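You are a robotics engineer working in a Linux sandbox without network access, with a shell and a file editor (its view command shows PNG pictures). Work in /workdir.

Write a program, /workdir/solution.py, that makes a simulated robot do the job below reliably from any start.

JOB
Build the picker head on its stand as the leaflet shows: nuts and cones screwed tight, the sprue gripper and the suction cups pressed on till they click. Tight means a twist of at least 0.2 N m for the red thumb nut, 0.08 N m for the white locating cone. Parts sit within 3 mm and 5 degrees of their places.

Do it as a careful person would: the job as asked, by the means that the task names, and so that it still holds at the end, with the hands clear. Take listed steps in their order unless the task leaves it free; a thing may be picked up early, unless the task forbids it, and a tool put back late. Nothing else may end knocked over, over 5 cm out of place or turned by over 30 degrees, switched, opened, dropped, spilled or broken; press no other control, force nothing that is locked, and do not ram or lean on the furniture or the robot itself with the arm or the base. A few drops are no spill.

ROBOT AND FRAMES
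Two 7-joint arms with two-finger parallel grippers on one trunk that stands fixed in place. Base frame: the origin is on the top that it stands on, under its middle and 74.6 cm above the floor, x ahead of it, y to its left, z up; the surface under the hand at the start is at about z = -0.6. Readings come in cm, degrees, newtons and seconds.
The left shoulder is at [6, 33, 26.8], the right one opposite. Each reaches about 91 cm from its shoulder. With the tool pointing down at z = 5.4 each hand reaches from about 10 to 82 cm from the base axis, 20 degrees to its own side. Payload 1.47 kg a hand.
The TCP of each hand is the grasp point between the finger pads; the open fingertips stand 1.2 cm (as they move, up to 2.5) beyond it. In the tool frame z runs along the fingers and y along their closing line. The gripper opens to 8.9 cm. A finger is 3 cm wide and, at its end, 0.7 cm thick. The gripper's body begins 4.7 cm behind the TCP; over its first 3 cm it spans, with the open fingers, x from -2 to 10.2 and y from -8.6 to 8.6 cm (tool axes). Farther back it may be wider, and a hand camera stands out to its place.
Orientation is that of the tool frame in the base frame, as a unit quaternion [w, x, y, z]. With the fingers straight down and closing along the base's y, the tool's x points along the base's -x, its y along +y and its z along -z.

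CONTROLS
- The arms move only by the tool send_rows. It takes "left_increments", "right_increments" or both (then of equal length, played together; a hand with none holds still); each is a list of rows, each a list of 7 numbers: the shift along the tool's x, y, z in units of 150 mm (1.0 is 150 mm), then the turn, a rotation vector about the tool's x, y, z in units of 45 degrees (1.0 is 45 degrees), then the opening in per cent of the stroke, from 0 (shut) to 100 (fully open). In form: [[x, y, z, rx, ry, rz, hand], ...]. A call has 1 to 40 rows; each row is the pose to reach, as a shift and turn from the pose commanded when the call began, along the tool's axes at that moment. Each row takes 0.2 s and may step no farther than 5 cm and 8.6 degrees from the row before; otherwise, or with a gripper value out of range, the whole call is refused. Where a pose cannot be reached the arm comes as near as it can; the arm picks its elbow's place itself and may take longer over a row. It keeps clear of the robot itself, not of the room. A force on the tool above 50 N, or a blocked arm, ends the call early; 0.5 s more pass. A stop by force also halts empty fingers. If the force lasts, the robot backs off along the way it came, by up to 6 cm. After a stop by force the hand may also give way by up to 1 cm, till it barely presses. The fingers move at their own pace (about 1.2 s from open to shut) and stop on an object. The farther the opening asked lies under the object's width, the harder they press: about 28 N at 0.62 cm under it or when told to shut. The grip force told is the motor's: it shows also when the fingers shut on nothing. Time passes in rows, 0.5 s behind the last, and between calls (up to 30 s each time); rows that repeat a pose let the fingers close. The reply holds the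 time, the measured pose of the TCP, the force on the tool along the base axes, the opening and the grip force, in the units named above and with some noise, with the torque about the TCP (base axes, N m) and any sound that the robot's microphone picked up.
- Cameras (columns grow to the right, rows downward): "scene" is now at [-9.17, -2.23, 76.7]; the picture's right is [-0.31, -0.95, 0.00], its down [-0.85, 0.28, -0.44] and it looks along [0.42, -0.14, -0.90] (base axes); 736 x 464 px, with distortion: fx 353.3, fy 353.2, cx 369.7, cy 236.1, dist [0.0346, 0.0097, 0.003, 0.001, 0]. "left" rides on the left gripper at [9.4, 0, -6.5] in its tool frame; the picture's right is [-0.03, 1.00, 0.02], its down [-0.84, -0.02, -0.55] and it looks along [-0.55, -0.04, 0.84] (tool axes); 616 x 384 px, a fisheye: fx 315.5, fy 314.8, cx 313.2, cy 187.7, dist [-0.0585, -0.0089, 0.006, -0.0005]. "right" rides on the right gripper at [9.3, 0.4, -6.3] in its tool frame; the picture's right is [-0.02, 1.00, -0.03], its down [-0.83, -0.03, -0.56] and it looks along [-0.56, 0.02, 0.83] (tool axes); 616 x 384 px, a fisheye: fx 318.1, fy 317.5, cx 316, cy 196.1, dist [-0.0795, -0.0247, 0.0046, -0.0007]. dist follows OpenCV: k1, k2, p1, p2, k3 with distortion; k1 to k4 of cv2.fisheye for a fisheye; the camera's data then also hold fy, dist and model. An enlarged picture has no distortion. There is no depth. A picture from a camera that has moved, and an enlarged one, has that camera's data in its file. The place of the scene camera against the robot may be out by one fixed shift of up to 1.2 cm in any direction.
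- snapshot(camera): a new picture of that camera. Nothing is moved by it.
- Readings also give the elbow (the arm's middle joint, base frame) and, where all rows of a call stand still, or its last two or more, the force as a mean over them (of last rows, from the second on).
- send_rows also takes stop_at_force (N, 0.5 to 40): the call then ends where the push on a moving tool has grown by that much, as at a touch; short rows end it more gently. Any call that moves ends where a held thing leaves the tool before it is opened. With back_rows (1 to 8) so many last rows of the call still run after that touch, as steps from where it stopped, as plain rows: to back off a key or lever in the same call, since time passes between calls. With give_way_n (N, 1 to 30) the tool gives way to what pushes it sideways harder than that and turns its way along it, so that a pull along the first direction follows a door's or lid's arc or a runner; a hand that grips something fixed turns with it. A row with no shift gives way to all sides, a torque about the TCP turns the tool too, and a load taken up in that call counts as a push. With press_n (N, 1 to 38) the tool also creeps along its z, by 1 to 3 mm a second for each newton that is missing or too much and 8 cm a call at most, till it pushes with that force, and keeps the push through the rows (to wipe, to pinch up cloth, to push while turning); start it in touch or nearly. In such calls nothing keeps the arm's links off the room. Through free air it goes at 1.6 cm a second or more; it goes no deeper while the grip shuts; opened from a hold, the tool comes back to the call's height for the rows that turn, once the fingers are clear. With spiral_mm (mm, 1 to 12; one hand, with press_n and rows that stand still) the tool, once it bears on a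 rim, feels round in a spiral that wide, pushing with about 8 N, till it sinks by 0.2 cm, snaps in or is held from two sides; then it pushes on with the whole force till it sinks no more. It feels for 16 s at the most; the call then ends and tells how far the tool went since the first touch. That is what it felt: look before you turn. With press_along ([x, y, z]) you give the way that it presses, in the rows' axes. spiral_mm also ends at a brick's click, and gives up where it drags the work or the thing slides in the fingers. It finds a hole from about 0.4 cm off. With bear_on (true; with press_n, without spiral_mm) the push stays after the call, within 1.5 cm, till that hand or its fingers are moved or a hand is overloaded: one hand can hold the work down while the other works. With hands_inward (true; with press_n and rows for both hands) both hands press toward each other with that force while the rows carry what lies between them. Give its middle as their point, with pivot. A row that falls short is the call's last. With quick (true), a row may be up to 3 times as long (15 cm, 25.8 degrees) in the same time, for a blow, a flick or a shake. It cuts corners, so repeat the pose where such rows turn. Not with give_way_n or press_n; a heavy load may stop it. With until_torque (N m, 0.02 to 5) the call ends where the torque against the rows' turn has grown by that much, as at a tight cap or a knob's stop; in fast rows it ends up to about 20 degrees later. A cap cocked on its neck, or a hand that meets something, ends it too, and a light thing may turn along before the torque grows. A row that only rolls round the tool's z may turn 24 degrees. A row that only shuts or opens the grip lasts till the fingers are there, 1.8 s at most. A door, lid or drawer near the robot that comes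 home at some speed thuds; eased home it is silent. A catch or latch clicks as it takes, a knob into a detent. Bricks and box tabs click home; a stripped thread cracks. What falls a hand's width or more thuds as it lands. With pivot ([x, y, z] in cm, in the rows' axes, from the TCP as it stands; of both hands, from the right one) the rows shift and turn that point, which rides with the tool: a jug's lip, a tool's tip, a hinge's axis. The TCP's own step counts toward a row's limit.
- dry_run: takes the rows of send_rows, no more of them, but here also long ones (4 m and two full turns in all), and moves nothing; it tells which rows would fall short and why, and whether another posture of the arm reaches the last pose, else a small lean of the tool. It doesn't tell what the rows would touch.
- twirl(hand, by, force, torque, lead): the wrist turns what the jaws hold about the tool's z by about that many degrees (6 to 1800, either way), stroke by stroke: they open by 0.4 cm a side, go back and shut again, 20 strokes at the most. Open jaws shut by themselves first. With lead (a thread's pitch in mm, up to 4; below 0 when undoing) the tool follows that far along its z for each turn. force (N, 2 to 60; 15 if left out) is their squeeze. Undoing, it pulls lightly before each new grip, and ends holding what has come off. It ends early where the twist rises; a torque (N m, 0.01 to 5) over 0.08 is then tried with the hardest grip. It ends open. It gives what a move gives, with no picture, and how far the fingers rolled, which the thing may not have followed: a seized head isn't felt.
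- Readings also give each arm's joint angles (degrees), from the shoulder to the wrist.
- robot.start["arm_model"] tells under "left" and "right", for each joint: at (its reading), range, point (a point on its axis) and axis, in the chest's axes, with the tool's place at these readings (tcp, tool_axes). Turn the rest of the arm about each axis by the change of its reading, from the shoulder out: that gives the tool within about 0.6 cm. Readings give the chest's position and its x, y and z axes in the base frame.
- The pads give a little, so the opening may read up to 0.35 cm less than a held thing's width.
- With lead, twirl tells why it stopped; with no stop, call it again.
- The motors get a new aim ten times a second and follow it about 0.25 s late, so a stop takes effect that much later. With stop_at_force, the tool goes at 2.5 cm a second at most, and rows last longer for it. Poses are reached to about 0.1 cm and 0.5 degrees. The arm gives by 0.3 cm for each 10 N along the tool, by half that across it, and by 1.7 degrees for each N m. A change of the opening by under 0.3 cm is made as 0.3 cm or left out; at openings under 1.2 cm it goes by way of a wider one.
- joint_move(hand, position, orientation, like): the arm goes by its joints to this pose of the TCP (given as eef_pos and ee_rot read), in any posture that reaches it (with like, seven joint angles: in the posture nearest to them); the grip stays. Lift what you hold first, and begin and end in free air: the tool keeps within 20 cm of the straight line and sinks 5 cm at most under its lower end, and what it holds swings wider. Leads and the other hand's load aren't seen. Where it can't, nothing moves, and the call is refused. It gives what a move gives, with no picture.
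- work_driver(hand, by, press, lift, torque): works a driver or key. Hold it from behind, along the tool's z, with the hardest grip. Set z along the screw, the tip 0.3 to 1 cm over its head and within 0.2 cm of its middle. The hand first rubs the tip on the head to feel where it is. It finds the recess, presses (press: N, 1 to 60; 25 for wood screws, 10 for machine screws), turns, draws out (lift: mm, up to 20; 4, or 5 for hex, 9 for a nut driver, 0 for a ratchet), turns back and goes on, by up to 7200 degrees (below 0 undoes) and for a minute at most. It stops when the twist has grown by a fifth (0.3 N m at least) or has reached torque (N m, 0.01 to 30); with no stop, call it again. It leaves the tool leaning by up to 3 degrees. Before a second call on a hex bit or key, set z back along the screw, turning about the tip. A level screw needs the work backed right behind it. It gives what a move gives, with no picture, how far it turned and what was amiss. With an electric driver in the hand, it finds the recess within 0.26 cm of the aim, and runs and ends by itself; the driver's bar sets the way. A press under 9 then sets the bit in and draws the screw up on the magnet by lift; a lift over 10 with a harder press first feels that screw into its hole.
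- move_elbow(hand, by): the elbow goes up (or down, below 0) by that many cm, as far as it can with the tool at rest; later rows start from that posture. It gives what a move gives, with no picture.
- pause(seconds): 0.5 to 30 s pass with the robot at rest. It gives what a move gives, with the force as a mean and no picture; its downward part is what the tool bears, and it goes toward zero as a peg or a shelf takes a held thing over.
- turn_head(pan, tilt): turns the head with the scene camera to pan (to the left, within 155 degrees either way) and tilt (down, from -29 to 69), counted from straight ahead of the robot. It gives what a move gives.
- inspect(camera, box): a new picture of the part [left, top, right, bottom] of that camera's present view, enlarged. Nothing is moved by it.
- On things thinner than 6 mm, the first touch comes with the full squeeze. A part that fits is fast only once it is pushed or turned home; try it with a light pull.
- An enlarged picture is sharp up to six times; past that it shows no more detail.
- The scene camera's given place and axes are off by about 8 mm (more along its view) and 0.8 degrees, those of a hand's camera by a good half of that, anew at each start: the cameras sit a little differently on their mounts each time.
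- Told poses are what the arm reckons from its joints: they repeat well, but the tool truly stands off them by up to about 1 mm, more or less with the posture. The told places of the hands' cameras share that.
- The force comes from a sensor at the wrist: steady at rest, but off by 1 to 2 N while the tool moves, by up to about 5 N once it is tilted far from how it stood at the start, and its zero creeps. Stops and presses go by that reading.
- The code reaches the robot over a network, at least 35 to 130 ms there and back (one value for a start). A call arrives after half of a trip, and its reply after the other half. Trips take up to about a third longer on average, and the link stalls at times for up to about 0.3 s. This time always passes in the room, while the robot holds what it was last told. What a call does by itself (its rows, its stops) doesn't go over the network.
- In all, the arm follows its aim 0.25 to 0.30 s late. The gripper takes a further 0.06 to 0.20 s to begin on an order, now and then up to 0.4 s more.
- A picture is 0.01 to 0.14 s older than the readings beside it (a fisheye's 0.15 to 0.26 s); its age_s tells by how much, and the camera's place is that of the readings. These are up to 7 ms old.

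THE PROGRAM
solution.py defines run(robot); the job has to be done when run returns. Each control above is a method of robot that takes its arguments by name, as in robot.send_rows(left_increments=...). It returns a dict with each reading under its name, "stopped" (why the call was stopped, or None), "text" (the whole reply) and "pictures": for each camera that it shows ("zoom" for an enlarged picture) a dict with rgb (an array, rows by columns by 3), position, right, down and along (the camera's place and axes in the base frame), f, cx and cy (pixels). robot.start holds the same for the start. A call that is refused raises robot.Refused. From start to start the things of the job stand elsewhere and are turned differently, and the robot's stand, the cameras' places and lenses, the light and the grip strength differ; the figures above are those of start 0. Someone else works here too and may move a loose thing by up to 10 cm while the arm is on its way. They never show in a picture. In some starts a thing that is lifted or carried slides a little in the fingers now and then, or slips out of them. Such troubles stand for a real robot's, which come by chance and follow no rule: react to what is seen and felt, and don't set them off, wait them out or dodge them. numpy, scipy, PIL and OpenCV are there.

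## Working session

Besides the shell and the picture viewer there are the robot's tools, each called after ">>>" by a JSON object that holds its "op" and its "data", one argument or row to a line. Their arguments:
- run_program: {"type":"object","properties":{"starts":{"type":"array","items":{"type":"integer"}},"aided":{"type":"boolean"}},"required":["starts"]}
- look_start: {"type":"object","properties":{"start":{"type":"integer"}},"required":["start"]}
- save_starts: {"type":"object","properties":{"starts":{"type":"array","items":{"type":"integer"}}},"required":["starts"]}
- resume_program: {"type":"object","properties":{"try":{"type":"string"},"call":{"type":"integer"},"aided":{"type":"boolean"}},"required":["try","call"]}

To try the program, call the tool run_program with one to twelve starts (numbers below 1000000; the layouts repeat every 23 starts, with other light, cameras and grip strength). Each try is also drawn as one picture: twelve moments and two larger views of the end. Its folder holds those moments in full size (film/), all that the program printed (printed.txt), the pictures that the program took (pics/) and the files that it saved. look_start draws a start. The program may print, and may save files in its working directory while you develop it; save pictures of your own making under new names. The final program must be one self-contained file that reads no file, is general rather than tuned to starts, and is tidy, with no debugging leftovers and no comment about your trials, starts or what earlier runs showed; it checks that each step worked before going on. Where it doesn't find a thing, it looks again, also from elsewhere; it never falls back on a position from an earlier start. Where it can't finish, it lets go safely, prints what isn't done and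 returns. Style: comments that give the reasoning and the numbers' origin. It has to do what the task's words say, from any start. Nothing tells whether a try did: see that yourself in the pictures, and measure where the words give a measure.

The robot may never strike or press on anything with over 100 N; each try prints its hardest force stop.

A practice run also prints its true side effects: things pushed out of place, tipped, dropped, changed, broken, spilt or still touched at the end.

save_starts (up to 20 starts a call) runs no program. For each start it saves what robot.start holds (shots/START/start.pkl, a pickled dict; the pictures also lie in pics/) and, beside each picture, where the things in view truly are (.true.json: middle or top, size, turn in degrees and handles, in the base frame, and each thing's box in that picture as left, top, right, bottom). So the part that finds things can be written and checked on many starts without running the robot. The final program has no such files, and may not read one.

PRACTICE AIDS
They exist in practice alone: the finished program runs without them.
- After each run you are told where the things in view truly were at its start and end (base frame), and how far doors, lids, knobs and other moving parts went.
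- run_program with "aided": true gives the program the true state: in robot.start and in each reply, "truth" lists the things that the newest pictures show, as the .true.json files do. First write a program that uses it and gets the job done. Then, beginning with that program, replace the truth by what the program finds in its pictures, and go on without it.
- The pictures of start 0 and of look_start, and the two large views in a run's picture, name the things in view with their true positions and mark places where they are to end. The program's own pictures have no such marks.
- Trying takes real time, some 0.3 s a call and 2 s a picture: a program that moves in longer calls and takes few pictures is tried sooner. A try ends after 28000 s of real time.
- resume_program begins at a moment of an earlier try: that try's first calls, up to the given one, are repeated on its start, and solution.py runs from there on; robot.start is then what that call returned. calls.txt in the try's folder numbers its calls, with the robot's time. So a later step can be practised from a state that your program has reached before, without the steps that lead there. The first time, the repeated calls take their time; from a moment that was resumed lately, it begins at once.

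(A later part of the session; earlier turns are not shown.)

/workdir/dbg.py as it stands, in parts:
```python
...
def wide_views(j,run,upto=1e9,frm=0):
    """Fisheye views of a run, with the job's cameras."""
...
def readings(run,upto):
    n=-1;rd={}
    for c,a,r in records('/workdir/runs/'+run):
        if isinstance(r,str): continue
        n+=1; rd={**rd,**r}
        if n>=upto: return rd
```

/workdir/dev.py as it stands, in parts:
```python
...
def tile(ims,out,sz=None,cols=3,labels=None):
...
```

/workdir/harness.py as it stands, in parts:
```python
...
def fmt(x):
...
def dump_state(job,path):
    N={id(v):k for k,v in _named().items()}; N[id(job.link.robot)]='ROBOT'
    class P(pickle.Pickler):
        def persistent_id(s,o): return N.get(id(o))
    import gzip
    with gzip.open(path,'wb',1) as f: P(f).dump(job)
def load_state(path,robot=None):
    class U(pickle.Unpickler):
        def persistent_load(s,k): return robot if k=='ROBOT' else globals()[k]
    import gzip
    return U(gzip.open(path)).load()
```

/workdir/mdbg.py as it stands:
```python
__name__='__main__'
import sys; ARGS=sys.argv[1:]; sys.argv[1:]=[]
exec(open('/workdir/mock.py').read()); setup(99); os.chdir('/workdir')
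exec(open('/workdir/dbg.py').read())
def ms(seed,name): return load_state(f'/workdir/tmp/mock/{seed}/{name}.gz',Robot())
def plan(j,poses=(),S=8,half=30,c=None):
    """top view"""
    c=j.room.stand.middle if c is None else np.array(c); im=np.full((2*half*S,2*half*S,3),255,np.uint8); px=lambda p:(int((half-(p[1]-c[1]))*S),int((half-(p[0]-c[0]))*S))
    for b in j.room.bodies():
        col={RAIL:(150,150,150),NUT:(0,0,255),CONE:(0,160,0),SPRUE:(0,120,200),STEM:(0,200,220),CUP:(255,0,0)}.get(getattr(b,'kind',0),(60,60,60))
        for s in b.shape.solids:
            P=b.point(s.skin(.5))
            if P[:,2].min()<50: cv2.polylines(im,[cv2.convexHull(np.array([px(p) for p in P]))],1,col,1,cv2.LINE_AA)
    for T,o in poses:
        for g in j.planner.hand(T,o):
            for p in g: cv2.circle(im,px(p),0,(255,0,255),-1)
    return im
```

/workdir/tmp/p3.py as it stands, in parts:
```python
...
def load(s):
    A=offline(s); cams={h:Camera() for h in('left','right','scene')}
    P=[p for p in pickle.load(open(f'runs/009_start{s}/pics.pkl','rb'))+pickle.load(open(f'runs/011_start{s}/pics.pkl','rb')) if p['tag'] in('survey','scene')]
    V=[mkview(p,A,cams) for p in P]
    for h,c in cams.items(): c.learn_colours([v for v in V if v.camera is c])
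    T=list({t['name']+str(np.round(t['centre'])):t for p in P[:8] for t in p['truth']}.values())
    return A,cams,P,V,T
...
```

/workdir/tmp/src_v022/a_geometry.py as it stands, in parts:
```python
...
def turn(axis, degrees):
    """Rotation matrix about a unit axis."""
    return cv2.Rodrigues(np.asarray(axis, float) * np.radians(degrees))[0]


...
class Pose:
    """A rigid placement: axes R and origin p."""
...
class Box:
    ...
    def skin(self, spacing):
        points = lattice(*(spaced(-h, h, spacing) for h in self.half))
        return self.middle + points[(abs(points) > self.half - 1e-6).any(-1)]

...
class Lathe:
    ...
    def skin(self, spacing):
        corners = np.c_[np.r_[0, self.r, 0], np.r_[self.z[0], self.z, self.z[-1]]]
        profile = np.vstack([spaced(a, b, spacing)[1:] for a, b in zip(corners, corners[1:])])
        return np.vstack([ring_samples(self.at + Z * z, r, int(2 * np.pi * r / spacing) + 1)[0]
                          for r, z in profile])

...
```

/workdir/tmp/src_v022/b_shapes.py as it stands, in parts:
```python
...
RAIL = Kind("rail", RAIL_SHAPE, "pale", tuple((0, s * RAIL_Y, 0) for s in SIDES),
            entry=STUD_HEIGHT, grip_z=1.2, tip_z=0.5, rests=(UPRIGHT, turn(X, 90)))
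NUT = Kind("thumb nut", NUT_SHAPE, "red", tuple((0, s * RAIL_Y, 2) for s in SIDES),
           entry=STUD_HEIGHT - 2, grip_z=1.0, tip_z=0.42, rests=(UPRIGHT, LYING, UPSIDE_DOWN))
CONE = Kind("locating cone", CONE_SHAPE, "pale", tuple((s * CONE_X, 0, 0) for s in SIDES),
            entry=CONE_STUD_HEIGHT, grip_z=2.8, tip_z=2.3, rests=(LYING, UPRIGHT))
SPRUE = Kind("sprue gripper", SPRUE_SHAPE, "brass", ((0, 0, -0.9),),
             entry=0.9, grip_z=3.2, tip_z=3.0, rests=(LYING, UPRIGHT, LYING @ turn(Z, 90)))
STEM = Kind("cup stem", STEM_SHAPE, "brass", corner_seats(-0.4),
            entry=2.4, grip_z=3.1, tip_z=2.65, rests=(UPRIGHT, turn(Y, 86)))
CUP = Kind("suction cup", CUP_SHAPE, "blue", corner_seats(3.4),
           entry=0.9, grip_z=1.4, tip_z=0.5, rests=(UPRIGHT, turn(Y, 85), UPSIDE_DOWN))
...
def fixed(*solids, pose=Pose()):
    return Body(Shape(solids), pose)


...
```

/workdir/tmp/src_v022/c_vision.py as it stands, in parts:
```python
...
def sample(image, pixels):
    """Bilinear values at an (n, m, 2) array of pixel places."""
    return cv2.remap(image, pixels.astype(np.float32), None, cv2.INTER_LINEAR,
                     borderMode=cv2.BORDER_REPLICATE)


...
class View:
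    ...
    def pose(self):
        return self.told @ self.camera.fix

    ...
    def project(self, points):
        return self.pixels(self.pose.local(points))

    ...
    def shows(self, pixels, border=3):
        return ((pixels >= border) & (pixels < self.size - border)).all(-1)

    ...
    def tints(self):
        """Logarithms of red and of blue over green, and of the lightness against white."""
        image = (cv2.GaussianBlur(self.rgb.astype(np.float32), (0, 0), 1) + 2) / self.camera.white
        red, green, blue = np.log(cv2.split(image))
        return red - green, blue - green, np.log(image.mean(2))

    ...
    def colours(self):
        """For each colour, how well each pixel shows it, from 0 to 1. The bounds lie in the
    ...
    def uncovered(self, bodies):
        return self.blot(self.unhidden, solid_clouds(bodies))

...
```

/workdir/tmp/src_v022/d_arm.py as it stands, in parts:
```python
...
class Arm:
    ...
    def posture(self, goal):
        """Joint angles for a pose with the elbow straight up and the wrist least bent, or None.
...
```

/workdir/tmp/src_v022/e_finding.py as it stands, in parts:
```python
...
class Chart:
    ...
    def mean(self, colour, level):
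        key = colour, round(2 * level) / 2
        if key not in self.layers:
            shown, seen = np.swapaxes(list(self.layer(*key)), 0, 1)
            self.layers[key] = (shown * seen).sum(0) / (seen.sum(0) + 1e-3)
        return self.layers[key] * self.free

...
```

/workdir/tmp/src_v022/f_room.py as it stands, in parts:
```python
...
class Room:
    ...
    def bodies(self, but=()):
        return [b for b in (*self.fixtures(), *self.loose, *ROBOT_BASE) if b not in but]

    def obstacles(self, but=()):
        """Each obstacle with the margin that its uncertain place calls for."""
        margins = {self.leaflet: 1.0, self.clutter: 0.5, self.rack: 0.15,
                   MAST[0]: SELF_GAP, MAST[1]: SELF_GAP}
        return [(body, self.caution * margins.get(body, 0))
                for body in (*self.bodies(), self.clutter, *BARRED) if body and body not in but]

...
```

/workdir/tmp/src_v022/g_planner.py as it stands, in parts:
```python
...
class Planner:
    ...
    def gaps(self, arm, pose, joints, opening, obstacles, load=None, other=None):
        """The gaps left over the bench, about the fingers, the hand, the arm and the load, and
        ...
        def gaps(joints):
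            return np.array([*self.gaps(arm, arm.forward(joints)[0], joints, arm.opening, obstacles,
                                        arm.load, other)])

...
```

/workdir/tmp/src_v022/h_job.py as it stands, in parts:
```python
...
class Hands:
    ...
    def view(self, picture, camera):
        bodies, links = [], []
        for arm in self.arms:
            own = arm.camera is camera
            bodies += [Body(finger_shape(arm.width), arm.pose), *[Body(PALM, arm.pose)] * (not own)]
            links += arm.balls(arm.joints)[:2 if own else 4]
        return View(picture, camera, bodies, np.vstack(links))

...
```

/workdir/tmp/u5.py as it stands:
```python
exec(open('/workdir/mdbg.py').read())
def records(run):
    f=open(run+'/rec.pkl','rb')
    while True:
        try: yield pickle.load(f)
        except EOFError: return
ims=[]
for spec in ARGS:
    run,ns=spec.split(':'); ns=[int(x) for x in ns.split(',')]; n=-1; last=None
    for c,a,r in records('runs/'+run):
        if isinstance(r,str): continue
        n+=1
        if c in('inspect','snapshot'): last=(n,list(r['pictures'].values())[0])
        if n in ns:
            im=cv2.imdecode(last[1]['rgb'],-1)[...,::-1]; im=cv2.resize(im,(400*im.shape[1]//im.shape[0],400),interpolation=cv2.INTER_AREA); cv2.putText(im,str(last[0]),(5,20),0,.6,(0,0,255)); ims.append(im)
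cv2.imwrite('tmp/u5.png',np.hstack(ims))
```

```bash
cd /workdir; python3 lg.py 022_start31 505 530 all | cut -c1-200 | head -60; python3 tmp/u5.py 022_start31:530
```

```text
. 505 inspect L {box: [236 72 429 264]}
~ inspect_seat cone@[24.11 -16.37 7.92]/0 moved [-0.02 0.01 0.02] [0.12 -0.14 0.00] share 0.88
< inspect_seat  = (cone@[24.11 -16.37 7.92]/0 0.12)
=== FILL 6 gripper@[23.78 -20.98 7.07]/0 call 505
< direct gripper@[23.78 -20.98 7.07]/0 (gripper@[26.89 -41.93 0.81]/90) = None
> make_ready (gripper@[26.89 -41.93 0.81]/90)
> move_aside gripper@[26.89 -41.93 0.81]/90
 < moving gripper@[26.89 -41.93 0.81]/90 = (R[27.73 -42.03 2.81]y173p-15o4.1c1.2 G(-187,-15,0.0))
 > pick gripper@[26.89 -41.93 0.81]/90 R[27.73 -42.03 2.81]y173p-15o4.1c1.2 G(-187,-15,0.0)
 . 506 1326.4 cpu5 rows R 1 [-32.63 -43.34 39.98] F [0.1 -0.1 -0.1] w 4.15 0.1
 > approach R[27.73 -42.03 2.81]y173p-15o4.1c1.2
  < route R = ([-20 -22 -0 160 -4 57 -10])
  < route L = ([68 2 2 109 -1 58 -20] [-75 -14 -0 103 -0 91 0])
  . 507 1328.3 joint_move L [24.40 -17.12 28.60] F [-0.2 0.4 0.3] w 6.05 0.1 [67 2 3 108 -1 58 -20]
  . 508 1329.8 joint_move L [48.21 5.15 31.62] F [-0.4 0.9 -0.4] w 6.05 0.0 [46 -2 -12 107 -1 66 -15] UNLIKE [31 -2 2 107 -0 66 -15]
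  . 509 1331.7 joint_move L [53.30 35.19 34.53] F [-0.3 0.5 -0.3] w 6.05 0.0 [-3 -6 1 106 -0 75 -10]
  . 510 1333.4 joint_move L [40.10 60.50 37.30] F [-0.2 0.5 0.2] w 6.05 0.0 [-40 -10 2 104 0 83 -5]
  . 511 1334.9 joint_move L [16.22 71.58 40.03] F [-0.4 0.4 -0.1] w 6.05 0.0 [-77 -14 1 103 0 91 -0]
  . 512 1336.5 joint_move R [-18.05 -62.71 32.02] F [0.0 -0.1 -0.8] w 4.15 0.0 [-120 -16 -7 117 -3 82 -1]
  . 513 1338.0 joint_move R [4.09 -67.76 24.13] F [0.4 0.1 -1.1] w 4.15 0.1 [-87 -18 -5 132 -3 74 -4]
  . 514 1339.5 joint_move R [22.03 -58.27 16.67] F [0.2 0.0 -0.9] w 4.15 0.0 [-53 -20 -3 146 -4 65 -7]
  . 515 1341.0 joint_move R [27.69 -42.01 9.82] F [0.1 -0.2 -1.4] w 4.15 0.0 [-19 -22 -0 160 -4 57 -10]
  . 516 dry_run R 3
 > locate R gripper@[26.89 -41.93 0.81]/90
  . 518 inspect R {box: [204 78 423 297]}
  ~ fit_resting gripper@[29.34 -42.31 0.81]/90 moved [0.06 -0.01 -0.00] [0.00 -0.00 -0.33] share 0.35
  ~ fit_resting gripper@[26.85 -41.99 0.81]/90 moved [0.07 0.02 -0.00] [0.00 -0.00 -0.66] share 0.68
  ~ fit_resting gripper@[29.08 -41.91 3.42]/0 moved [0.02 0.05 -0.00] [-0.00 0.00 1.17] share 0.23
  ~ fit_resting gripper@[27.31 -41.66 1.13]/90 moved [-0.09 0.00 0.00] [0.00 -0.00 0.89] share 0.31
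  ~ fit_resting gripper@[29.76 -42.09 1.12]/90 moved [-0.01 0.00 -0.00] [0.00 -0.00 3.02] share 0.34
  ~ fit_resting gripper@[26.85 -41.99 0.81]/90 moved [0.06 -0.06 -0.00] [0.00 -0.00 -0.53] share 0.67
  ~ fit_resting gripper@[29.34 -42.31 0.81]/90 moved [0.06 -0.08 -0.00] [0.00 -0.00 -0.34] share 0.35
  ~ fit_resting gripper@[26.85 -41.99 0.81]/90 moved [0.10 0.00 -0.00] [0.00 -0.00 -0.01] share 0.68
  ~ fit_resting gripper@[29.34 -42.31 0.81]/90 moved [0.10 -0.00 -0.00] [0.00 -0.00 0.32] share 0.35
 < locate  = gripper@[26.85 -41.99 0.81]/90
 . 519 1344.2 rows R 1 [27.72 -42.11 9.80] F [0.1 0.0 -0.9] w 4.15 0.0
 . 520 1347.5 rows R 14 {s4} [27.67 -42.13 2.82] F [0.5 -0.2 -1.1] w 4.15 0.2
 . 521 1348.9 rows R 1 [27.66 -42.13 2.82] F [0.4 0.0 -1.1] w 2.72 24.9
 . 522 1349.9 rows R 2 [27.66 -42.13 2.82] F [0.5 -0.2 -1.0] w 2.72 24.6
 . 523 1351.2 rows R 4 [27.68 -42.08 4.89] F [0.3 -0.2 -1.7] w 2.72 24.6
 . 524 1352.4 rows R 3 [27.72 -42.09 9.80] F [0.3 -0.2 -2.0] w 2.72 24.9
 > put_down R
 > approach R[18.43 -0.12 2.83]y-120p-15o4.1c0.0
  < route R = ([12 -8 -4 141 32 69 42] [68 0 0 138 2 56 7])
  . 525 1357.0 cpu3 joint_move R [35.27 -18.03 14.99] F [0.8 0.6 -3.7] w 2.72 24.6 [10 -8 -2 141 32 69 42]
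  . 526 1358.3 joint_move R [28.33 -8.51 11.88] F [0.3 -0.4 -1.7] w 2.72 24.6 [36 -4 2 140 17 63 24]
  . 527 1359.7 joint_move R [18.37 -0.11 9.80] F [-0.1 -0.7 -0.4] w 2.72 24.2 [50 0 18 138 2 56 6] UNLIKE [68 0 0 138 2 56 7]
  . 528 dry_run R 3
 > measure_load R
  . 530 inspect R {box: [184 116 452 384]}
  ~ measure_load gripper@[18.01 -0.98 7.80]/90 moved [-0.02 -0.04 -0.00] [-0.11 0.09 0.09] share 0.58
  ~ measure_load gripper@[17.46 -1.68 7.00]/124 moved [-0.03 -0.03 0.05] [-1.09 0.65 0.03] share 0.82
 ! put_down TROUBLE the sprue gripper has swung in the fingers
> recover the sprue gripper has swung in the fingers
> put_down R
! put_down TROUBLE there is no place for the sprue gripper
> recover there is no place for the sprue gripper
> put_down R
! put_down TROUBLE there is no place for the sprue gripper
> recover there is no place for the sprue gripper
```

View /workdir/tmp/u5.png

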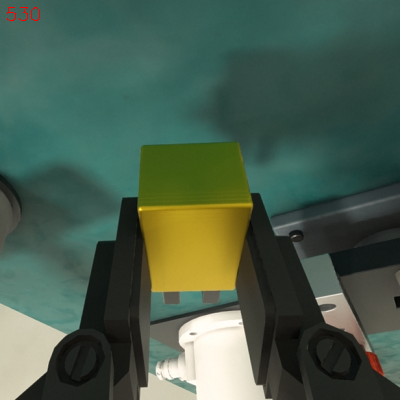

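```bash
cd /workdir; python3 lg.py 022_start7 884 888 all | cut -c1-200 | head -24; grep "find_leaflet" runs/022_start7/log.txt | uniq | cut -c1-80; cat > tmp/v2.py <<'E'
exec(open('/workdir/tmp/u6.py').read())
for n in(518,530):
    rd=readings('022_start31',n); print([t for t in rd['truth'] if 'sprue' in t['name']])
j=st('022_start7','t886'); r=j.args[0]; print(fmt(r)); 
for a in j.arms: print(a.name,fmt(a.pose),fmt(a.joints),why(j,a,a.joints))
q=r.arm.posture(r.hover); print(fmt(q),why(j,r.arm,q), list(j.planner.gaps(r.arm,r.hover,q,r.opening,j.room.obstacles())))
c=j.room.clutter; H=(c.field<0).sum(2)[12:-12,12:-12]; lab,n=ndimage.label(H>0)
for k in range(1,n+1): print((lab==k).sum(),H[lab==k].max(),np.argwhere(lab==k).mean(0)+c.corner[:2]+12)
print([(t['name'],t.get('centre'),t['size']) for t in readings('022_start7',0)['truth'] if t['name'].split()[-1] not in NAMES])
E
python3 tmp/v2.py
```

```text
. 884 inspect L {box: [116 0 445 329]}
~ seat_as_seen body@[28.04 -25.55 3.81]y94.4k1.010 moved [-0.07 -0.03 0.07] [-0.00 -0.00 -0.06] share 0.95
. 885 inspect L {box: [192 99 384 291]}
~ inspect_seat cone@[27.67 -21.15 7.27]/0 moved [0.01 0.00 0.03] [0.36 -0.12 0.00] share 0.89
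< inspect_seat  = (cone@[27.67 -21.15 7.27]/0 0.13)
=== FILL 6 gripper@[28.11 -25.51 6.37]/0 call 885
< direct gripper@[28.11 -25.51 6.37]/0 (gripper@[30.70 -64.53 0.31]/90) = None
> make_ready (gripper@[30.70 -64.53 0.31]/90)
> move_aside gripper@[30.70 -64.53 0.31]/90
 < direct gripper@[28.11 -25.51 6.37]/0 (gripper@[34.90 -5.64 2.83]/0) False = (gripper@[34.90 -5.64 2.83]/0 L[34.90 -5.64 4.84]y-90p0o4.0c0.2 G(-90,0,0.0))
 < direct gripper@[28.11 -25.51 6.37]/0 (gripper@[34.90 -5.64 2.83]/0) False = (gripper@[34.90 -5.64 2.83]/0 L[34.90 -5.64 4.84]y120p0o4.0c0.1 G(120,0,0.0))
 < direct gripper@[28.11 -25.51 6.37]/0 (gripper@[34.90 -5.64 2.83]/0) False = (gripper@[34.90 -5.64 2.83]/0 L[34.90 -5.64 4.84]y150p0o4.0c0.1 G(150,0,0.0))
 < direct gripper@[28.11 -25.51 6.37]/0 (gripper@[26.85 -4.25 2.83]/0) False = (gripper@[26.85 -4.25 2.83]/0 L[26.85 -4.25 4.84]y90p0o4.0c0.0 G(90,0,0.0))
 < direct gripper@[28.11 -25.51 6.37]/0 (gripper@[26.85 -4.25 2.83]/0) False = (gripper@[26.85 -4.25 2.83]/0 L[26.85 -4.25 4.84]y120p0o4.0c0.0 G(120,0,0.0))
 < direct gripper@[28.11 -25.51 6.37]/0 (gripper@[20.78 -2.71 2.83]/0) False = (gripper@[20.78 -2.71 2.83]/0 L[20.78 -2.71 4.84]y120p0o4.0c0.0 G(120,0,0.0))
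 < direct gripper@[28.11 -25.51 6.37]/0 (gripper@[30.52 -0.02 2.83]/0) False = (gripper@[30.52 -0.02 2.83]/0 L[30.52 -0.02 4.84]y90p0o4.0c2.0 G(90,0,0.0))
 < direct gripper@[28.11 -25.51 6.37]/0 (gripper@[30.52 -0.02 2.83]/0) False = (gripper@[30.52 -0.02 2.83]/0 L[30.52 -0.02 4.84]y120p0o4.0c2.0 G(120,0,0.0))
 < direct gripper@[28.11 -25.51 6.37]/0 (gripper@[30.52 -0.02 2.83]/0) False = (gripper@[30.52 -0.02 2.83]/0 L[30.52 -0.02 4.84]y150p0o4.0c2.0 G(150,0,0.0))
 < moving gripper@[30.70 -64.53 0.31]/90 = (R[30.70 -64.56 2.46]y90p-27o4.0c0.7 G(90,-27,0.0))
 > pick gripper@[30.70 -64.53 0.31]/90 R[30.70 -64.56 2.46]y90p-27o4.0c0.7 G(90,-27,0.0)
 . 886 1947.4 cpu2 rows R 1 [46.02 -32.99 40.04] F [0.7 0.2 1.0] w 4.01 0.0
 > approach R[30.70 -64.56 2.46]y90p-27o4.0c0.7
  < route R = None
  < route R = None
< find_leaflet  = body@[58.71 -24.40 0.00]y93.5k0.991
< find_leaflet  = body@[59.17 -23.85 -0.70]y92.7k1.009
 < find_leaflet  = body@[59.17 -23.85 -0.70]y92.7k1.009
 < find_leaflet  = body@[59.02 -23.08 -0.70]y92.6k1.027
 < find_leaflet  = body@[59.52 -23.83 -0.70]y94.0k1.044
 < find_leaflet  = body@[59.25 -23.07 -0.70]y93.0k1.044
 < find_leaflet  = body@[58.21 -21.66 -0.70]y92.1k0.973
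 < find_leaflet  = body@[54.15 -25.74 -0.70]y98.4k1.080
 < find_leaflet  = body@[54.45 -26.19 -0.70]y98.5k1.080
 < find_leaflet  = body@[54.49 -26.26 -0.70]y98.4k1.080
 < find_leaflet  = body@[58.86 -22.40 -0.70]y92.0k0.991
 < find_leaflet  = body@[58.88 -22.48 -0.70]y92.2k0.991
[{'name': 'sprue gripper', 'centre': [26.7, -41.9, 0.7], 'size': [2.1, 2.7, 7.3], 'yaw': 173.0, 'tilt': 90, 'foot_top_z': [-0.3, 1.8]}]
[{'name': 'sprue gripper', 'centre': [17.9, -1.0, 7.7], 'size': [2.1, 2.7, 7.3], 'yaw': -129.0, 'tilt': 90, 'foot_top_z': [6.6, 8.8]}]
R[30.70 -64.56 2.46]y90p-27o4.0c0.7
left [27.74 -21.12 16.82]y90p-0 [66 25 2 94 -1 61 -21] []
right [46.02 -32.99 40.04]y180p-0 [-0 -13 0 103 0 91 0] ['up-clutter:-0.7']
[-59 16 -0 120 14 69 23] [] [np.float64(7.170026545049625), np.float64(2.0), np.float64(2.0), np.float64(2.0), 2.0]
99 23 [  1.89 -20.14]
4 4 [53.13 20.2 ]
44 23 [ 66.01 -68.78]
[('leaflet', [59.1, -23.4, 13.4], [44.5, 20.4, 28.1])]
```

```bash
cd /workdir; cat > tmp/v3.py <<'E'
exec(open('/workdir/tmp/u6.py').read())
for run in sorted(glob.glob('runs/01[79]*')+glob.glob('runs/02[12]*')):
    run=run[5:]
    try: j=st(run,'f0')
    except Exception as e: print(run,str(e)[:50]); continue
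    c=j.room.clutter; H=(c.field<0).sum(2)[12:-12,12:-12]; lab,n=ndimage.label(H>0)
    print(run[4:],fmt(j.room.leaflet)[5:],' '.join(f'{(lab==k).sum()}h{H[lab==k].max()}@{(np.argwhere(lab==k).mean(0)+c.corner[:2]+12).round().astype(int)}' for k in range(1,n+1)))
E
python3 tmp/v3.py; cat src/c_vision.py
```

```text
start0 [59.62 -6.70 -0.64]y84.0k1.080 65h23@[60 22] 79h23@[ 65 -72] 15h4@[62 34] 6h4@[69 28]
start1 [57.49 -18.43 -0.63]y101.4k1.027 95h23@[54 44] 6h3@[63 37] 18h23@[ 72 -49]
start3 [59.45 -23.16 -0.86]y87.6k0.920 91h23@[61 24] 49h23@[ 63 -69] 12h3@[66 34] 17h3@[72 26]
start5 [59.09 -17.32 -0.55]y80.9k0.956 65h9@[55 31] 4h9@[52 38] 13h7@[63 34] 14h2@[64 40] 4h23@[ 68 -55]
start6 [53.58 -1.53 -0.43]y98.7k1.009 71h6@[51 47] 68h23@[ 62 -50]
start7 [59.12 -23.72 -0.69]y92.7k1.009 108h23@[58 27] 20h7@[ 57 -85] 4h2@[62 43] 79h23@[ 70 -71]
start8 [55.14 -12.64 -0.30]y93.3k0.938 16h2@[ -6 -11] 4h2@[-5 -7] 73h10@[59 25] 54h23@[ 59 -69] 53h6@[66 34]
start9 [56.55 -16.08 -0.59]y88.2k1.009 24h2@[ -6 -12] 7h4@[-4 24] 68h9@[56 21] 20h3@[62 26] 34h23@[ 67 -62] 4h3@[65 29]
start10 [54.00 -2.70 -0.29]y93.0k0.920 59h8@[50 33] 8h2@[54 44] 67h23@[ 62 -49] 4h2@[58 42] 22h4@[61 36]
start11 [59.25 -28.83 -0.72]y99.0k0.920 54h23@[60 22] 4h3@[57 31] 16h2@[63 30] 6h4@[62 36] 32h23@[ 67 -55]
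start2 [60.06 6.28 -0.65]y48.7k1.080 8h23@[ 31 -43] 424h23@[65 -1]
start26 [59.63 -23.15 -0.89]y88.2k0.938 99h23@[61 24] 50h23@[ 63 -68] 6h3@[71 28]
start30 [58.97 -23.84 -0.60]y92.6k1.009 6h23@[-13  39] 10h23@[-12  32] 4h23@[-11  22] 107h23@[57 26] 6h23@[60 49] 93h23@[ 70 -70]
start4 [52.05 -26.92 -0.03]y90.3k0.991 101h23@[51 33] 25h23@[ 59 -61] 4h23@[ 61 -67]
start48 [53.50 0.11 -0.57]y48.9k0.991 10h23@[ 31 -43] 386h23@[76  5] 4h3@[99 24]
start52 [53.58 -1.38 -0.48]y98.8k1.009 83h23@[50 47] 60h23@[ 62 -50] 10h7@[ 61 -27] 8h4@[62 51]
start23 [58.85 -8.18 -0.62]y84.0k1.009 66h23@[60 21] 4h9@[55 28] 81h23@[ 64 -72] 11h2@[61 27] 19h4@[65 32] 8h5@[69 25]
start25 [53.38 0.12 -0.64]y48.8k0.991 104h23@[15 -7] 4h5@[46 81] 26h5@[51 76] 254h23@[81 14]
start27 [52.26 -27.01 0.00]y90.2k1.009 12h23@[-20 -72] 16h23@[-19 -64] 120h23@[53 34] 4h23@[ 57 -59] 18h3@[63 37]
start28 [58.94 -17.52 -0.56]y80.8k0.938 58h8@[55 31] 4h5@[ 54 -84] 14h3@[57 44] 19h4@[65 38] 32h23@[ 72 -57]
start29 [53.55 -1.43 -0.47]y98.9k1.009 88h6@[51 47] 7h2@[53 56] 59h23@[ 62 -50] 64h5@[60 53] 4h4@[64 48] 48h23@[68  4]
start31 [55.17 -12.64 -0.25]y93.6k0.920 58h8@[60 25] 42h23@[ 60 -69] 44h4@[66 34]
start32 [56.64 -16.40 -0.57]y88.0k1.009 8h2@[ -7 -12] 101h23@[59 24] 23h23@[ 65 -60]
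start33 [53.92 -2.53 -0.32]y92.9k0.920 55h5@[50 32] 64h23@[ 61 -49] 8h3@[61 38]
start23 [59.07 -7.91 -0.63]y83.9k1.027 66h23@[60 21] 89h23@[ 65 -72] 23h3@[64 33] 8h2@[61 27] 6h5@[69 25]
start24 [57.47 -18.16 -0.67]y101.3k1.027 87h23@[54 44] 6h2@[60 38] 8h2@[60 42] 4h2@[65 40] 4h4@[65 48] 19h23@[ 72 -49]
start25 [53.13 0.11 -0.64]y48.8k0.973 4h3@[ 31 -42] 6h6@[45 81] 307h23@[77  9] 20h4@[50 76]
start29 [53.55 -1.43 -0.46]y98.9k1.009 89h6@[51 47] 7h2@[53 56] 62h23@[ 62 -50] 64h5@[60 53] 46h23@[68  4]
start3 [59.58 -23.12 -0.81]y87.6k0.938 4h6@[-11 -79] 95h23@[61 24] 50h23@[ 63 -69] 8h3@[66 33] 18h3@[71 27]
start31 [55.16 -12.60 -0.23]y93.6k0.920 65h8@[60 25] 38h23@[ 60 -70] 49h4@[65 34]
start34 [59.36 -28.67 -0.83]y99.2k0.920 66h23@[62 23] 4h3@[57 30] 47h2@[64 29] 50h23@[ 70 -56]
start7 [59.17 -23.85 -0.70]y92.7k1.009 108h23@[58 27] 14h6@[ 57 -85] 4h2@[62 43] 82h23@[ 70 -70]
# ------------------------------------------------------------------ vision

def told_camera_pose(picture):
    axes = np.array([picture["right"], picture["down"], picture["along"]], float).T
    return Pose(Rotation.from_matrix(axes).as_matrix(), picture["position"])


def sample(image, pixels):
    """Bilinear values at an (n, m, 2) array of pixel places."""
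    return cv2.remap(image, pixels.astype(np.float32), None, cv2.INTER_LINEAR,
                     borderMode=cv2.BORDER_REPLICATE)


def ramp(value, low, high):
    return np.clip((value - low) / (high - low), 0, 1)


def solid_clouds(bodies):
    return [body.point(solid.skin(max(body.radius / 12, 0.6)))
            for body in bodies for solid in body.shape.solids]


@dataclass(eq=False)
class Camera:
    """What is learnt about a camera while it is used."""
    fix: Pose = Pose()            # its true pose in its told one
    white: tuple = None           # how it shows the white of the walls and the arms
    bench: tuple = None           # the bench's log(red / green) and log(blue / green)

    def learn_colours(self, views):
        pixels = np.vstack([view.rgb[::3, ::3].reshape(-1, 3) for view in views])
        pixels = pixels[pixels.max(1) < 250]
        light = pixels.min(1)
        self.white = np.median(pixels[light >= np.percentile(light, 88)], 0).astype(np.float32)
        # The bench is the one large surface that is short of red.
        tints = np.vstack([np.dstack(view.tints()).reshape(-1, 3)[::7] for view in views])
        tints = tints[tints[:, 2] > -2.2]
        self.bench = np.median(tints[tints[:, 0] < 0.6 * np.percentile(tints[:, 0], 5), :2], 0)


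class View:
    """A picture with its lens, and the parts of the robot that stood in front of it."""

    def __init__(self, picture, camera, own_bodies=(), own_balls=()):
        self.picture, self.camera = picture, camera
        self.own_bodies, self.own_balls = own_bodies, own_balls
        self.rgb = np.ascontiguousarray(picture["rgb"], np.uint8)
        self.size = np.array(self.rgb.shape[1::-1])
        self.focal = np.array([picture["f"], picture.get("fy", picture["f"])])
        self.centre = np.array([picture["cx"], picture["cy"]])
        self.model, self.dist = picture.get("model"), picture.get("dist")
        self.told = told_camera_pose(picture)
        self._slopes = None

    @property
    def pose(self):
        return self.told @ self.camera.fix

    def reduced(self, point, pixels_per_cm):
        """The same view with no more than so many pixels to the cm at a point."""
        factor = int(self.pixels_per_cm(point) / pixels_per_cm + 0.5)
        if factor < 2:
            return self
        width, height = self.size // factor
        rgb = cv2.resize(self.rgb[:height * factor, :width * factor], (width, height),
                         interpolation=cv2.INTER_AREA)
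        (f, fy), (cx, cy) = self.focal / factor, (self.centre + 0.5) / factor - 0.5
        return View({**self.picture, "rgb": rgb, "f": f, "fy": fy, "cx": cx, "cy": cy},
                    self.camera, self.own_bodies, self.own_balls)

    def pixels(self, local):
        """Pixel places of points given in the camera's own axes."""
        x, y, z = np.moveaxis(local, -1, 0)
        k = self.dist
        if self.model == "fisheye":
            r = np.maximum(np.hypot(x, y), 1e-9)
            a = np.arctan2(r, z)
            # Past 1.45 rad the polynomial folds back; such points are sent off the picture.
            gain = np.where(a < 1.45, a * np.polyval([*k[::-1], 1], a * a), 9) / r
            x, y = x * gain, y * gain
        else:
            z = np.maximum(z, 1e-3)
            x, y = x / z, y / z
            if k is not None:
                rr = x * x + y * y
                gain = 1 + k[0] * rr + k[1] * rr ** 2 + k[4] * rr ** 3
                gain = np.where(rr < 3, gain, 9)
                x, y = (x * gain + 2 * k[2] * x * y + k[3] * (rr + 2 * x * x),
                        y * gain + k[2] * (rr + 2 * y * y) + 2 * k[3] * x * y)
        return np.stack([x, y], -1) * self.focal + self.centre

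    def project(self, points):
        return self.pixels(self.pose.local(points))

    def rays(self, pixels):
        """Directions in the base frame; the lens model is inverted by iteration."""
        wanted = (np.asarray(pixels, float) - self.centre) / self.focal
        flat = wanted.copy()
        for _ in range(1 if self.dist is None else 15):
            a = norm(flat, axis=-1, keepdims=True)
            if self.model == "fisheye":
                a = np.minimum(a, 1.44)
                local = np.concatenate([unit(flat) * np.sin(a), np.cos(a)], -1)
            else:
                local = np.concatenate([flat, np.ones_like(a)], -1)
            flat += wanted - (self.pixels(local) - self.centre) / self.focal
        return unit(local) @ self.pose.R.T

    def on_level(self, pixels, z):
        rays = self.rays(pixels)
        return self.pose.p + rays * (z - self.pose.p[2]) / np.minimum(rays[..., 2:], -1e-3)

    def shows(self, pixels, border=3):
        return ((pixels >= border) & (pixels < self.size - border)).all(-1)

    def pixels_per_cm(self, point):
        return self.focal[0] / norm(point - self.pose.p)

    def tints(self):
        """Logarithms of red and of blue over green, and of the lightness against white."""
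        image = (cv2.GaussianBlur(self.rgb.astype(np.float32), (0, 0), 1) + 2) / self.camera.white
        red, green, blue = np.log(cv2.split(image))
        return red - green, blue - green, np.log(image.mean(2))

    @cached_property
    def colours(self):
        """For each colour, how well each pixel shows it, from 0 to 1. The bounds lie in the
        gaps between the clusters that the materials form among these logarithms."""
        red, blue, light = self.tints()
        bench_red, bench_blue = self.camera.bench
        benchlike = red / bench_red                     # sheen takes it from 1 toward 0
        beside = blue - np.clip(benchlike, 0, 1.6) * bench_blue
        grey = ramp(abs(benchlike), 0.45, 0.25) * ramp(abs(blue), 0.35, 0.2)
        maps = {
            "bench": ramp(benchlike, 0.3, 0.5) * ramp(abs(beside), 0.25, 0.15)
                     * ramp(light, -2.4, -2.1),
            "red": ramp(red + 0.6 * np.minimum(blue, 0), 0.12, 0.35) * ramp(light, -2.6, -2.2),
            "blue": ramp(blue - max(bench_blue, 0), 0.12, 0.3) * ramp(red, -0.1, -0.25),
            "brass": ramp(-np.maximum(beside, blue) - np.maximum(red, 0), 0.1, 0.3)
                     * ramp(light, -2.5, -2.1),
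            "pale": grey * ramp(light, -1.05, -0.75),
            "dark": grey * ramp(light, -0.6, -0.9)}
        return {name: image.astype(np.float32) for name, image in maps.items()}

    def only(self, colour):
        """The same view, white where it shows a colour and black elsewhere."""
        rgb = np.dstack([255 * (cv2.blur(self.colours[colour], (3, 3)) > 0.4)] * 3)
        return View({**self.picture, "rgb": rgb}, self.camera, self.own_bodies, self.own_balls)

    def blot(self, mask, clouds):
        """A mask with 0 over each cloud of points."""
        mask = mask.copy()
        for cloud in clouds:
            pixels = self.project(cloud)
            pixels = pixels[self.shows(pixels, -self.size.max())]
            if len(pixels):
                cv2.fillConvexPoly(mask, cv2.convexHull(pixels.round().astype(np.int32)), 0)
        return cv2.erode(mask, np.ones((3, 3)), borderValue=0)

    @cached_property
    def unhidden(self):
        """1 where the picture shows neither the robot nor the fisheye's black rim."""
        mask = np.zeros(self.rgb.shape[:2], np.float32)
        rim = 0.93 * self.focal[0] if self.model == "fisheye" else 9 * self.focal[0]
        cv2.circle(mask, self.centre.astype(int), int(rim), 1, cv2.FILLED)
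        ball = unit(Box(2, 2, -1, 1).skin(0.7))
        return self.blot(mask, [*solid_clouds(self.own_bodies),
                                *(b[:3] + b[3] * ball for b in self.own_balls)])

    def uncovered(self, bodies):
        return self.blot(self.unhidden, solid_clouds(bodies))

    def edge_strength(self, pixels, normals):
        """Colour change per pixel across given normals. The root evens out dark and light."""
        if self._slopes is None:
            image = np.sqrt(self.rgb.astype(np.float32) + 8) * 16
            image = cv2.GaussianBlur(image, (0, 0), 1.2 if self.dist is None else 0.7)
            self._slopes = [cv2.Sobel(image, -1, *order, scale=1 / 8) for order in ((1, 0), (0, 1))]
            self.grain = np.median(norm(self._slopes[0][::4, ::4], axis=2))
        across = sum(sample(slope, pixels) * normals[:, None, k, None]
                     for k, slope in enumerate(self._slopes))
        return norm(across, axis=2) / max(3 * self.grain, 1.2)


class Outline:
    """The edges of a body that a view should show, as pixels and normals."""

    def __init__(self, view, body, others=()):
        local, tangents = body.edges(view.pose.p)
        points = body.point(local)
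        pixels = view.project(points)
        along = (view.project(points + 0.01 * tangents) - pixels) / 0.01
        self.gain = view.pixels_per_cm(body.middle)
        keep = view.shows(pixels) & (norm(along, axis=1) > 0.25 * self.gain)
        keep[keep] = in_sight(points[keep], view.pose.p, [body, *others])
        self.view, self.keep, self.local, self.pixels = view, keep, local[keep], pixels[keep]
        self.normals = unit(along[keep])[:, ::-1] * [1, -1]

    def match(self, reach):
        """Find the picture's edge within `reach` pixels of each point, favouring near ones."""
        steps = np.arange(-np.ceil(reach) - 1, np.ceil(reach) + 2)
        s = self.view.edge_strength(
            self.pixels[:, None] + steps[:, None] * self.normals[:, None], self.normals)
        before, peak, after = s[:, :-2], s[:, 1:-1], s[:, 2:]
        merit = np.sqrt(peak) * ((peak >= before) & (peak > after) & (peak > 1))
        merit = merit * np.exp(-(steps[1:-1] / reach) ** 2)
        best = np.arange(len(s)), merit.argmax(1)
        bend = np.minimum(before[best] - 2 * peak[best] + after[best], -1e-6)
        self.offsets = steps[1:-1][best[1]] + np.clip((before - after)[best] / (2 * bend), -1, 1)
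        self.weights = np.where(merit[best] > 0, np.minimum(peak[best] / 4, 1), 0)
        self.targets = self.pixels + self.offsets[:, None] * self.normals
        return self

    def misses(self, body, camera=None):
        """How far, in pixels, the matched edges lie from those of a body so placed."""
        local = (camera or self.view.pose).local(body.point(self.local))
        return ((self.view.pixels(local) - self.targets) * self.normals).sum(1)


def robust_fit(misses, weights, x, spread, tolerance, rounds=3):
    """Gauss-Newton that discounts misses beyond `tolerance`, with x held to 0 +- spread."""
    x = np.array(x, float)
    r = misses(x)
    J = np.array([(misses(x + 1e-4 * e) - r) / 1e-4 for e in np.eye(len(x))]).T
    prior = np.diag(1 / np.square(spread))
    for _ in range(rounds):
        w = weights / (1 + (r / tolerance) ** 2) ** 2 / tolerance ** 2
        step = -np.linalg.solve(J.T @ (J * w[:, None]) + prior, J.T @ (w * r) + prior @ x)
        x, r = x + step, r + J @ step
    return x


def fit_body(views, body, spread, others=(), axes=np.eye(3), reach=0.2):
    """Move a body onto the edges in the views. `spread` tells how far it may be off, in cm
    and degrees about `axes`. Gives the body and the share of its outline that was seen."""
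    def placed(x):
        return body.at(body.pose.nudged(np.r_[axes @ x[:3], axes @ x[3:]], body.middle))

    def outlines(x, reach):
        found = [Outline(view, placed(x), [*others, *view.own_bodies]) for view in views]
        return [o.match(max(reach * o.gain, 2.5)) for o in found if len(o.pixels)]

    x = np.zeros(6)
    for r in np.geomspace(reach, 0.025, 5):
        seen = outlines(x, r)
        if not seen:
            return body, 0.0
        # Neighbouring points err alike, so each counts for a tenth of a measurement.
        x = robust_fit(lambda x: np.concatenate([o.misses(placed(x)) for o in seen]),
                       np.concatenate([o.weights for o in seen]) / 10, x, spread,
                       max(r * seen[0].gain / 2, 1.2))
    hits = [(abs(o.misses(placed(x))) < max(0.025 * o.gain, 1.2)) & (o.weights > 0) for o in seen]
    return placed(x), np.concatenate(hits).mean()


def search_body(views, guesses, span, step, others=(), axes=(X, Y)):
    """Slide each guess along some axes by up to `span` cm; give the one whose outline then lies
    best on edges. The views are coarsened until an edge is about as wide as a step."""
    views = [view.reduced(guesses[0].middle, 1.7 / step) for view in views]
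    steps = spaced(-span, span, step)
    shifts = lattice(*[steps] * len(axes)).reshape(-1, len(axes)) @ np.array(axes)
    found = []
    for body in guesses:
        total, count = np.zeros(len(shifts)), 10
        for view in views:
            outline = Outline(view, body, [*others, *view.own_bodies])
            if len(outline.pixels):
                pixels = view.project(body.point(outline.local)[:, None] + shifts)
                strength = view.edge_strength(pixels, outline.normals)
                total, count = total + (strength / (strength + 2)).sum(0), count + len(pixels)
        found.append((total.max() / count, body.shifted(shifts[total.argmax()])))
    return max(found, key=lambda pair: pair[0])[1]
```

```bash
cd /workdir; cat > tmp/v4.py <<'E'
exec(open('/workdir/tmp/u6.py').read())
run=ARGS[0]; j=st(run,'f0'); n0=int([l for l in open(f'runs/{run}/log.txt') if l.startswith('=== FILL')][0].split()[-1])
V=wide_views(j,run,n0); P=np.array([float(x) for x in ARGS[1:4]]); ims=[]
for v in V:
    p=v.project(P[None])[0]
    if v.shows(p,20):
        a=np.dstack([v.rgb[...,::-1]]); b=(255*np.dstack([v.colours['bench'],v.colours['bench'],1-v.unhidden])).astype(np.uint8)
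        ims.append(np.vstack([cv2.resize(cv2.getRectSubPix(np.ascontiguousarray(x),(100,100),tuple(map(float,p))),(200,200)) for x in(a,b)]))
cv2.imwrite('tmp/u5.png',np.hstack(ims[:8])); print(len(V),len(ims))
E
python3 tmp/v4.py 021_start25 30 -42 5
```

```text
Traceback (most recent call last):
  File "/workdir/tmp/v4.py", line 3, in <module>
    V=wide_views(j,run,n0); P=np.array([float(x) for x in ARGS[1:4]]); ims=[]
  File "<string>", line 28, in wide_views
AttributeError: 'NoneType' object has no attribute 'n' and no __dict__ for setting new attributes
```

View /workdir/tmp/u5.png

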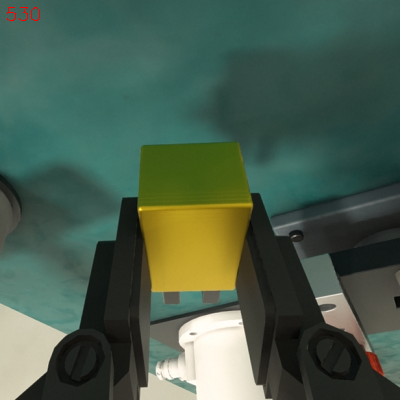

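```bash
cd /workdir; cat dev.py | head -20; cat > rdbg.py <<'E'
"""exec this: real (unmocked) code + st, records, decode, zoom, wide_views, readings, why, fmt"""
__name__='__main__'
import sys,os,glob,copy; ARGS=sys.argv[1:]; sys.argv[1:]=[]
os.environ['OMP_NUM_THREADS']=os.environ['OPENBLAS_NUM_THREADS']='1'
exec(open('/workdir/dev.py').read()); os.makedirs('/workdir/tmp/mock/98',exist_ok=True); os.chdir('/workdir/tmp/mock/98')
exec(compile(open('/workdir/harness.py').read(),'/workdir/harness.py','exec')); os.chdir('/workdir')
exec(open('/workdir/dbg.py').read())
def records(run):
    f=open(run+'/rec.pkl','rb')
    while True:
        try: yield pickle.load(f)
        except EOFError: return
def decode(r): return {**r,'pictures':{k:{**p,'rgb':cv2.imdecode(p['rgb'],-1)} for k,p in r['pictures'].items()}}
def zooms(j,run,Ns):
    n=-1;rd={};out=[];keep=j.link.readings
    for c,a,r in records('/workdir/runs/'+run):
        if isinstance(r,str): continue
        n+=1; rd={**rd,**r}
        if n in Ns and c in('inspect','snapshot'):
            j.link.readings=rd; v=j.view(list(decode(r)['pictures'].values())[0],j.arms[a['camera']=='right'].camera); v.truth=r.get('truth'); v.n=n; v.rd={k:x for k,x in rd.items() if k!='pictures'}; out.append(v)
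        if n>=max(Ns): break
    j.link.readings=keep; return out
def first_fill(run): return int([l for l in open(f'/workdir/runs/{run}/log.txt') if l.startswith('=== FILL')][0].split()[-1])
NAMES={'rail':RAIL,'nut':NUT,'cone':CONE,'gripper':SPRUE,'stem':STEM,'cup':CUP}
E
sed -i 's#tmp/u6.py#rdbg.py#' tmp/v4.py; python3 tmp/v4.py 021_start25 30 -42 5
```

```text
import glob,pickle,json,sys,time
for f in sorted(glob.glob('/workdir/src/*.py')): exec(compile(open(f).read(),f,'exec'))
def draw(view,bodies,others=(),match=None,im=None):
    im=view.rgb[:,:,::-1].copy() if im is None else im
    for b in bodies:
        o=Outline(view,b,[x for x in [*bodies,*others] if x is not b])
        good=np.ones(len(o.pixels),bool)
        if match and len(good): o.match(match); good=(o.weights>0)&(abs(o.offsets)<1.5)
        for u,g in zip(o.pixels,good): cv2.circle(im,tuple(np.round(u*8).astype(int)),8,(0,255,0) if g else (255,0,255),-1,cv2.LINE_AA,3)
    return im
def tile(ims,out,sz=None,cols=3,labels=None):
    H=max(i.shape[0] for i in ims);W=max(i.shape[1] for i in ims);o=[]
    for k,im in enumerate(ims):
        c=np.zeros((H,W,3),np.uint8); c[:im.shape[0],:im.shape[1]]=im
        if sz: c=cv2.resize(c,(sz,sz*H//W),interpolation=cv2.INTER_AREA)
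        if labels is not None: cv2.putText(c,str(labels[k]),(5,16),0,.5,(0,255,255),1,cv2.LINE_AA)
        o.append(c)
    while len(o)%cols: o.append(o[0]*0)
    cv2.imwrite(out,np.vstack([np.hstack(o[i:i+cols]) for i in range(0,len(o),cols)]))
def tri(views,px):
12 6
```

View /workdir/tmp/u5.png

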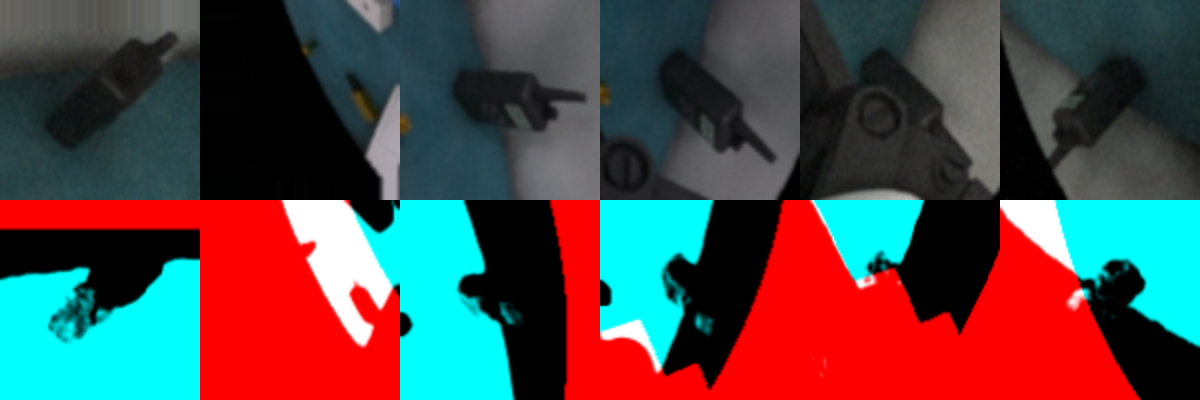

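```bash
cd /workdir; cat > tmp/v5.py <<'E'
exec(open('/workdir/rdbg.py').read())
import gzip
# cache: prepare views + truth for every run
D={}
for run in sorted(glob.glob('runs/01[79]*')+glob.glob('runs/02[12]*')):
    run=run[5:]; j=st(run,'f0'); V=wide_views(j,run,first_fill(run)); T={}
    for v in V:
        for t in v.truth or []: T[t['name'],tuple(np.round(t.get('centre',t.get('top')),0))]=t
    j.V,j.T=V,list(T.values()); dump_state(j,f'tmp/prep_{run}.gz')
    print(run,len(V),[t['name'] for t in j.T if t['name'].split()[-1] not in NAMES][:9] if run.endswith('t2') else '',end='; ')
E
python3 tmp/v5.py; cat > tmp/v6.py <<'E'
exec(open('/workdir/rdbg.py').read())
ims=[]
for run in('019_start2','019_start48','021_start25','022_start25','017_start5','019_start4','017_start8','019_start30'):
    j=load_state(f'tmp/prep_{run}.gz'); t=[t for t in j.T if 'radio' in t['name']][0]; lv=j.room.level
    R=fixed(Box(t['size'][0]-1.5,t['size'][1]-1.5,1.5,10),pose=Pose(turn(Z,t['yaw']),[*t['centre'][:2],lv])).skin(.5)
    h=j.room.bench.shape.half-4; B=j.room.bench.pose(np.random.uniform(-h,h,(1500,3))); B[:,2]=lv
    im=np.full((300,300,3),255,np.uint8)
    for P,col,known in((B,(0,160,0),j.room.bodies()+[fixed(Box(*np.add(t['size'][:2],3),0,t['size'][2]),pose=Pose(turn(Z,t['yaw']),[*t['centre'][:2],lv])) for t in j.T if t['name'].split()[-1] in('radio','goggles','leaflet')]),(R,(0,0,255),[j.room.leaflet])):
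        for v in j.V:
            px=v.project(P)[None]; ok=sample(v.uncovered(known),px)[0]>.99; r,b,l=(sample(x,px)[0][ok] for x in v.tints())
            for x,y in zip(r/v.camera.bench[0],l): cv2.circle(im,(int(50+100*x),int(-75*y)),0,col)
    for x in(0,.4,1): cv2.line(im,(int(50+100*x),0),(int(50+100*x),300),0)
    for y in(1,2,3): cv2.line(im,(0,75*y),(300,75*y),0)
    ims.append(im)
tile(ims,'tmp/u5.png',cols=4)
E
python3 tmp/v6.py
```

```text
017_start0 13 ; 017_start1 14 ; 017_start3 14 ; 017_start5 13 ; 017_start6 14 ; 017_start7 14 ; 017_start8 13 ; 017_start9 12 ; 019_start10 14 ; 019_start11 14 ; 019_start2 12 ['stem rack', 'leaflet']; 019_start26 14 ; 019_start30 14 ; 019_start4 13 ; 019_start48 12 ; 019_start52 14 ; 021_start23 13 ; 021_start25 12 ; 021_start27 14 ; 021_start28 14 ; 021_start29 14 ; 021_start31 14 ; 021_start32 14 ; 021_start33 14 ; 022_start23 13 ; 022_start24 14 ; 022_start25 12 ; 022_start29 14 ; 022_start3 14 ; 022_start31 14 ; 022_start34 13 ; 022_start7 14 ; Traceback (most recent call last):
  File "/workdir/tmp/v6.py", line 4, in <module>
    j=load_state(f'tmp/prep_{run}.gz'); t=[t for t in j.T if 'radio' in t['name']][0]; lv=j.room.level
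                                          ~~~~~~~~~~~~~~~~~~~~~~~~~~~~~~~~~~~~~~~~^^^
IndexError: list index out of range
```

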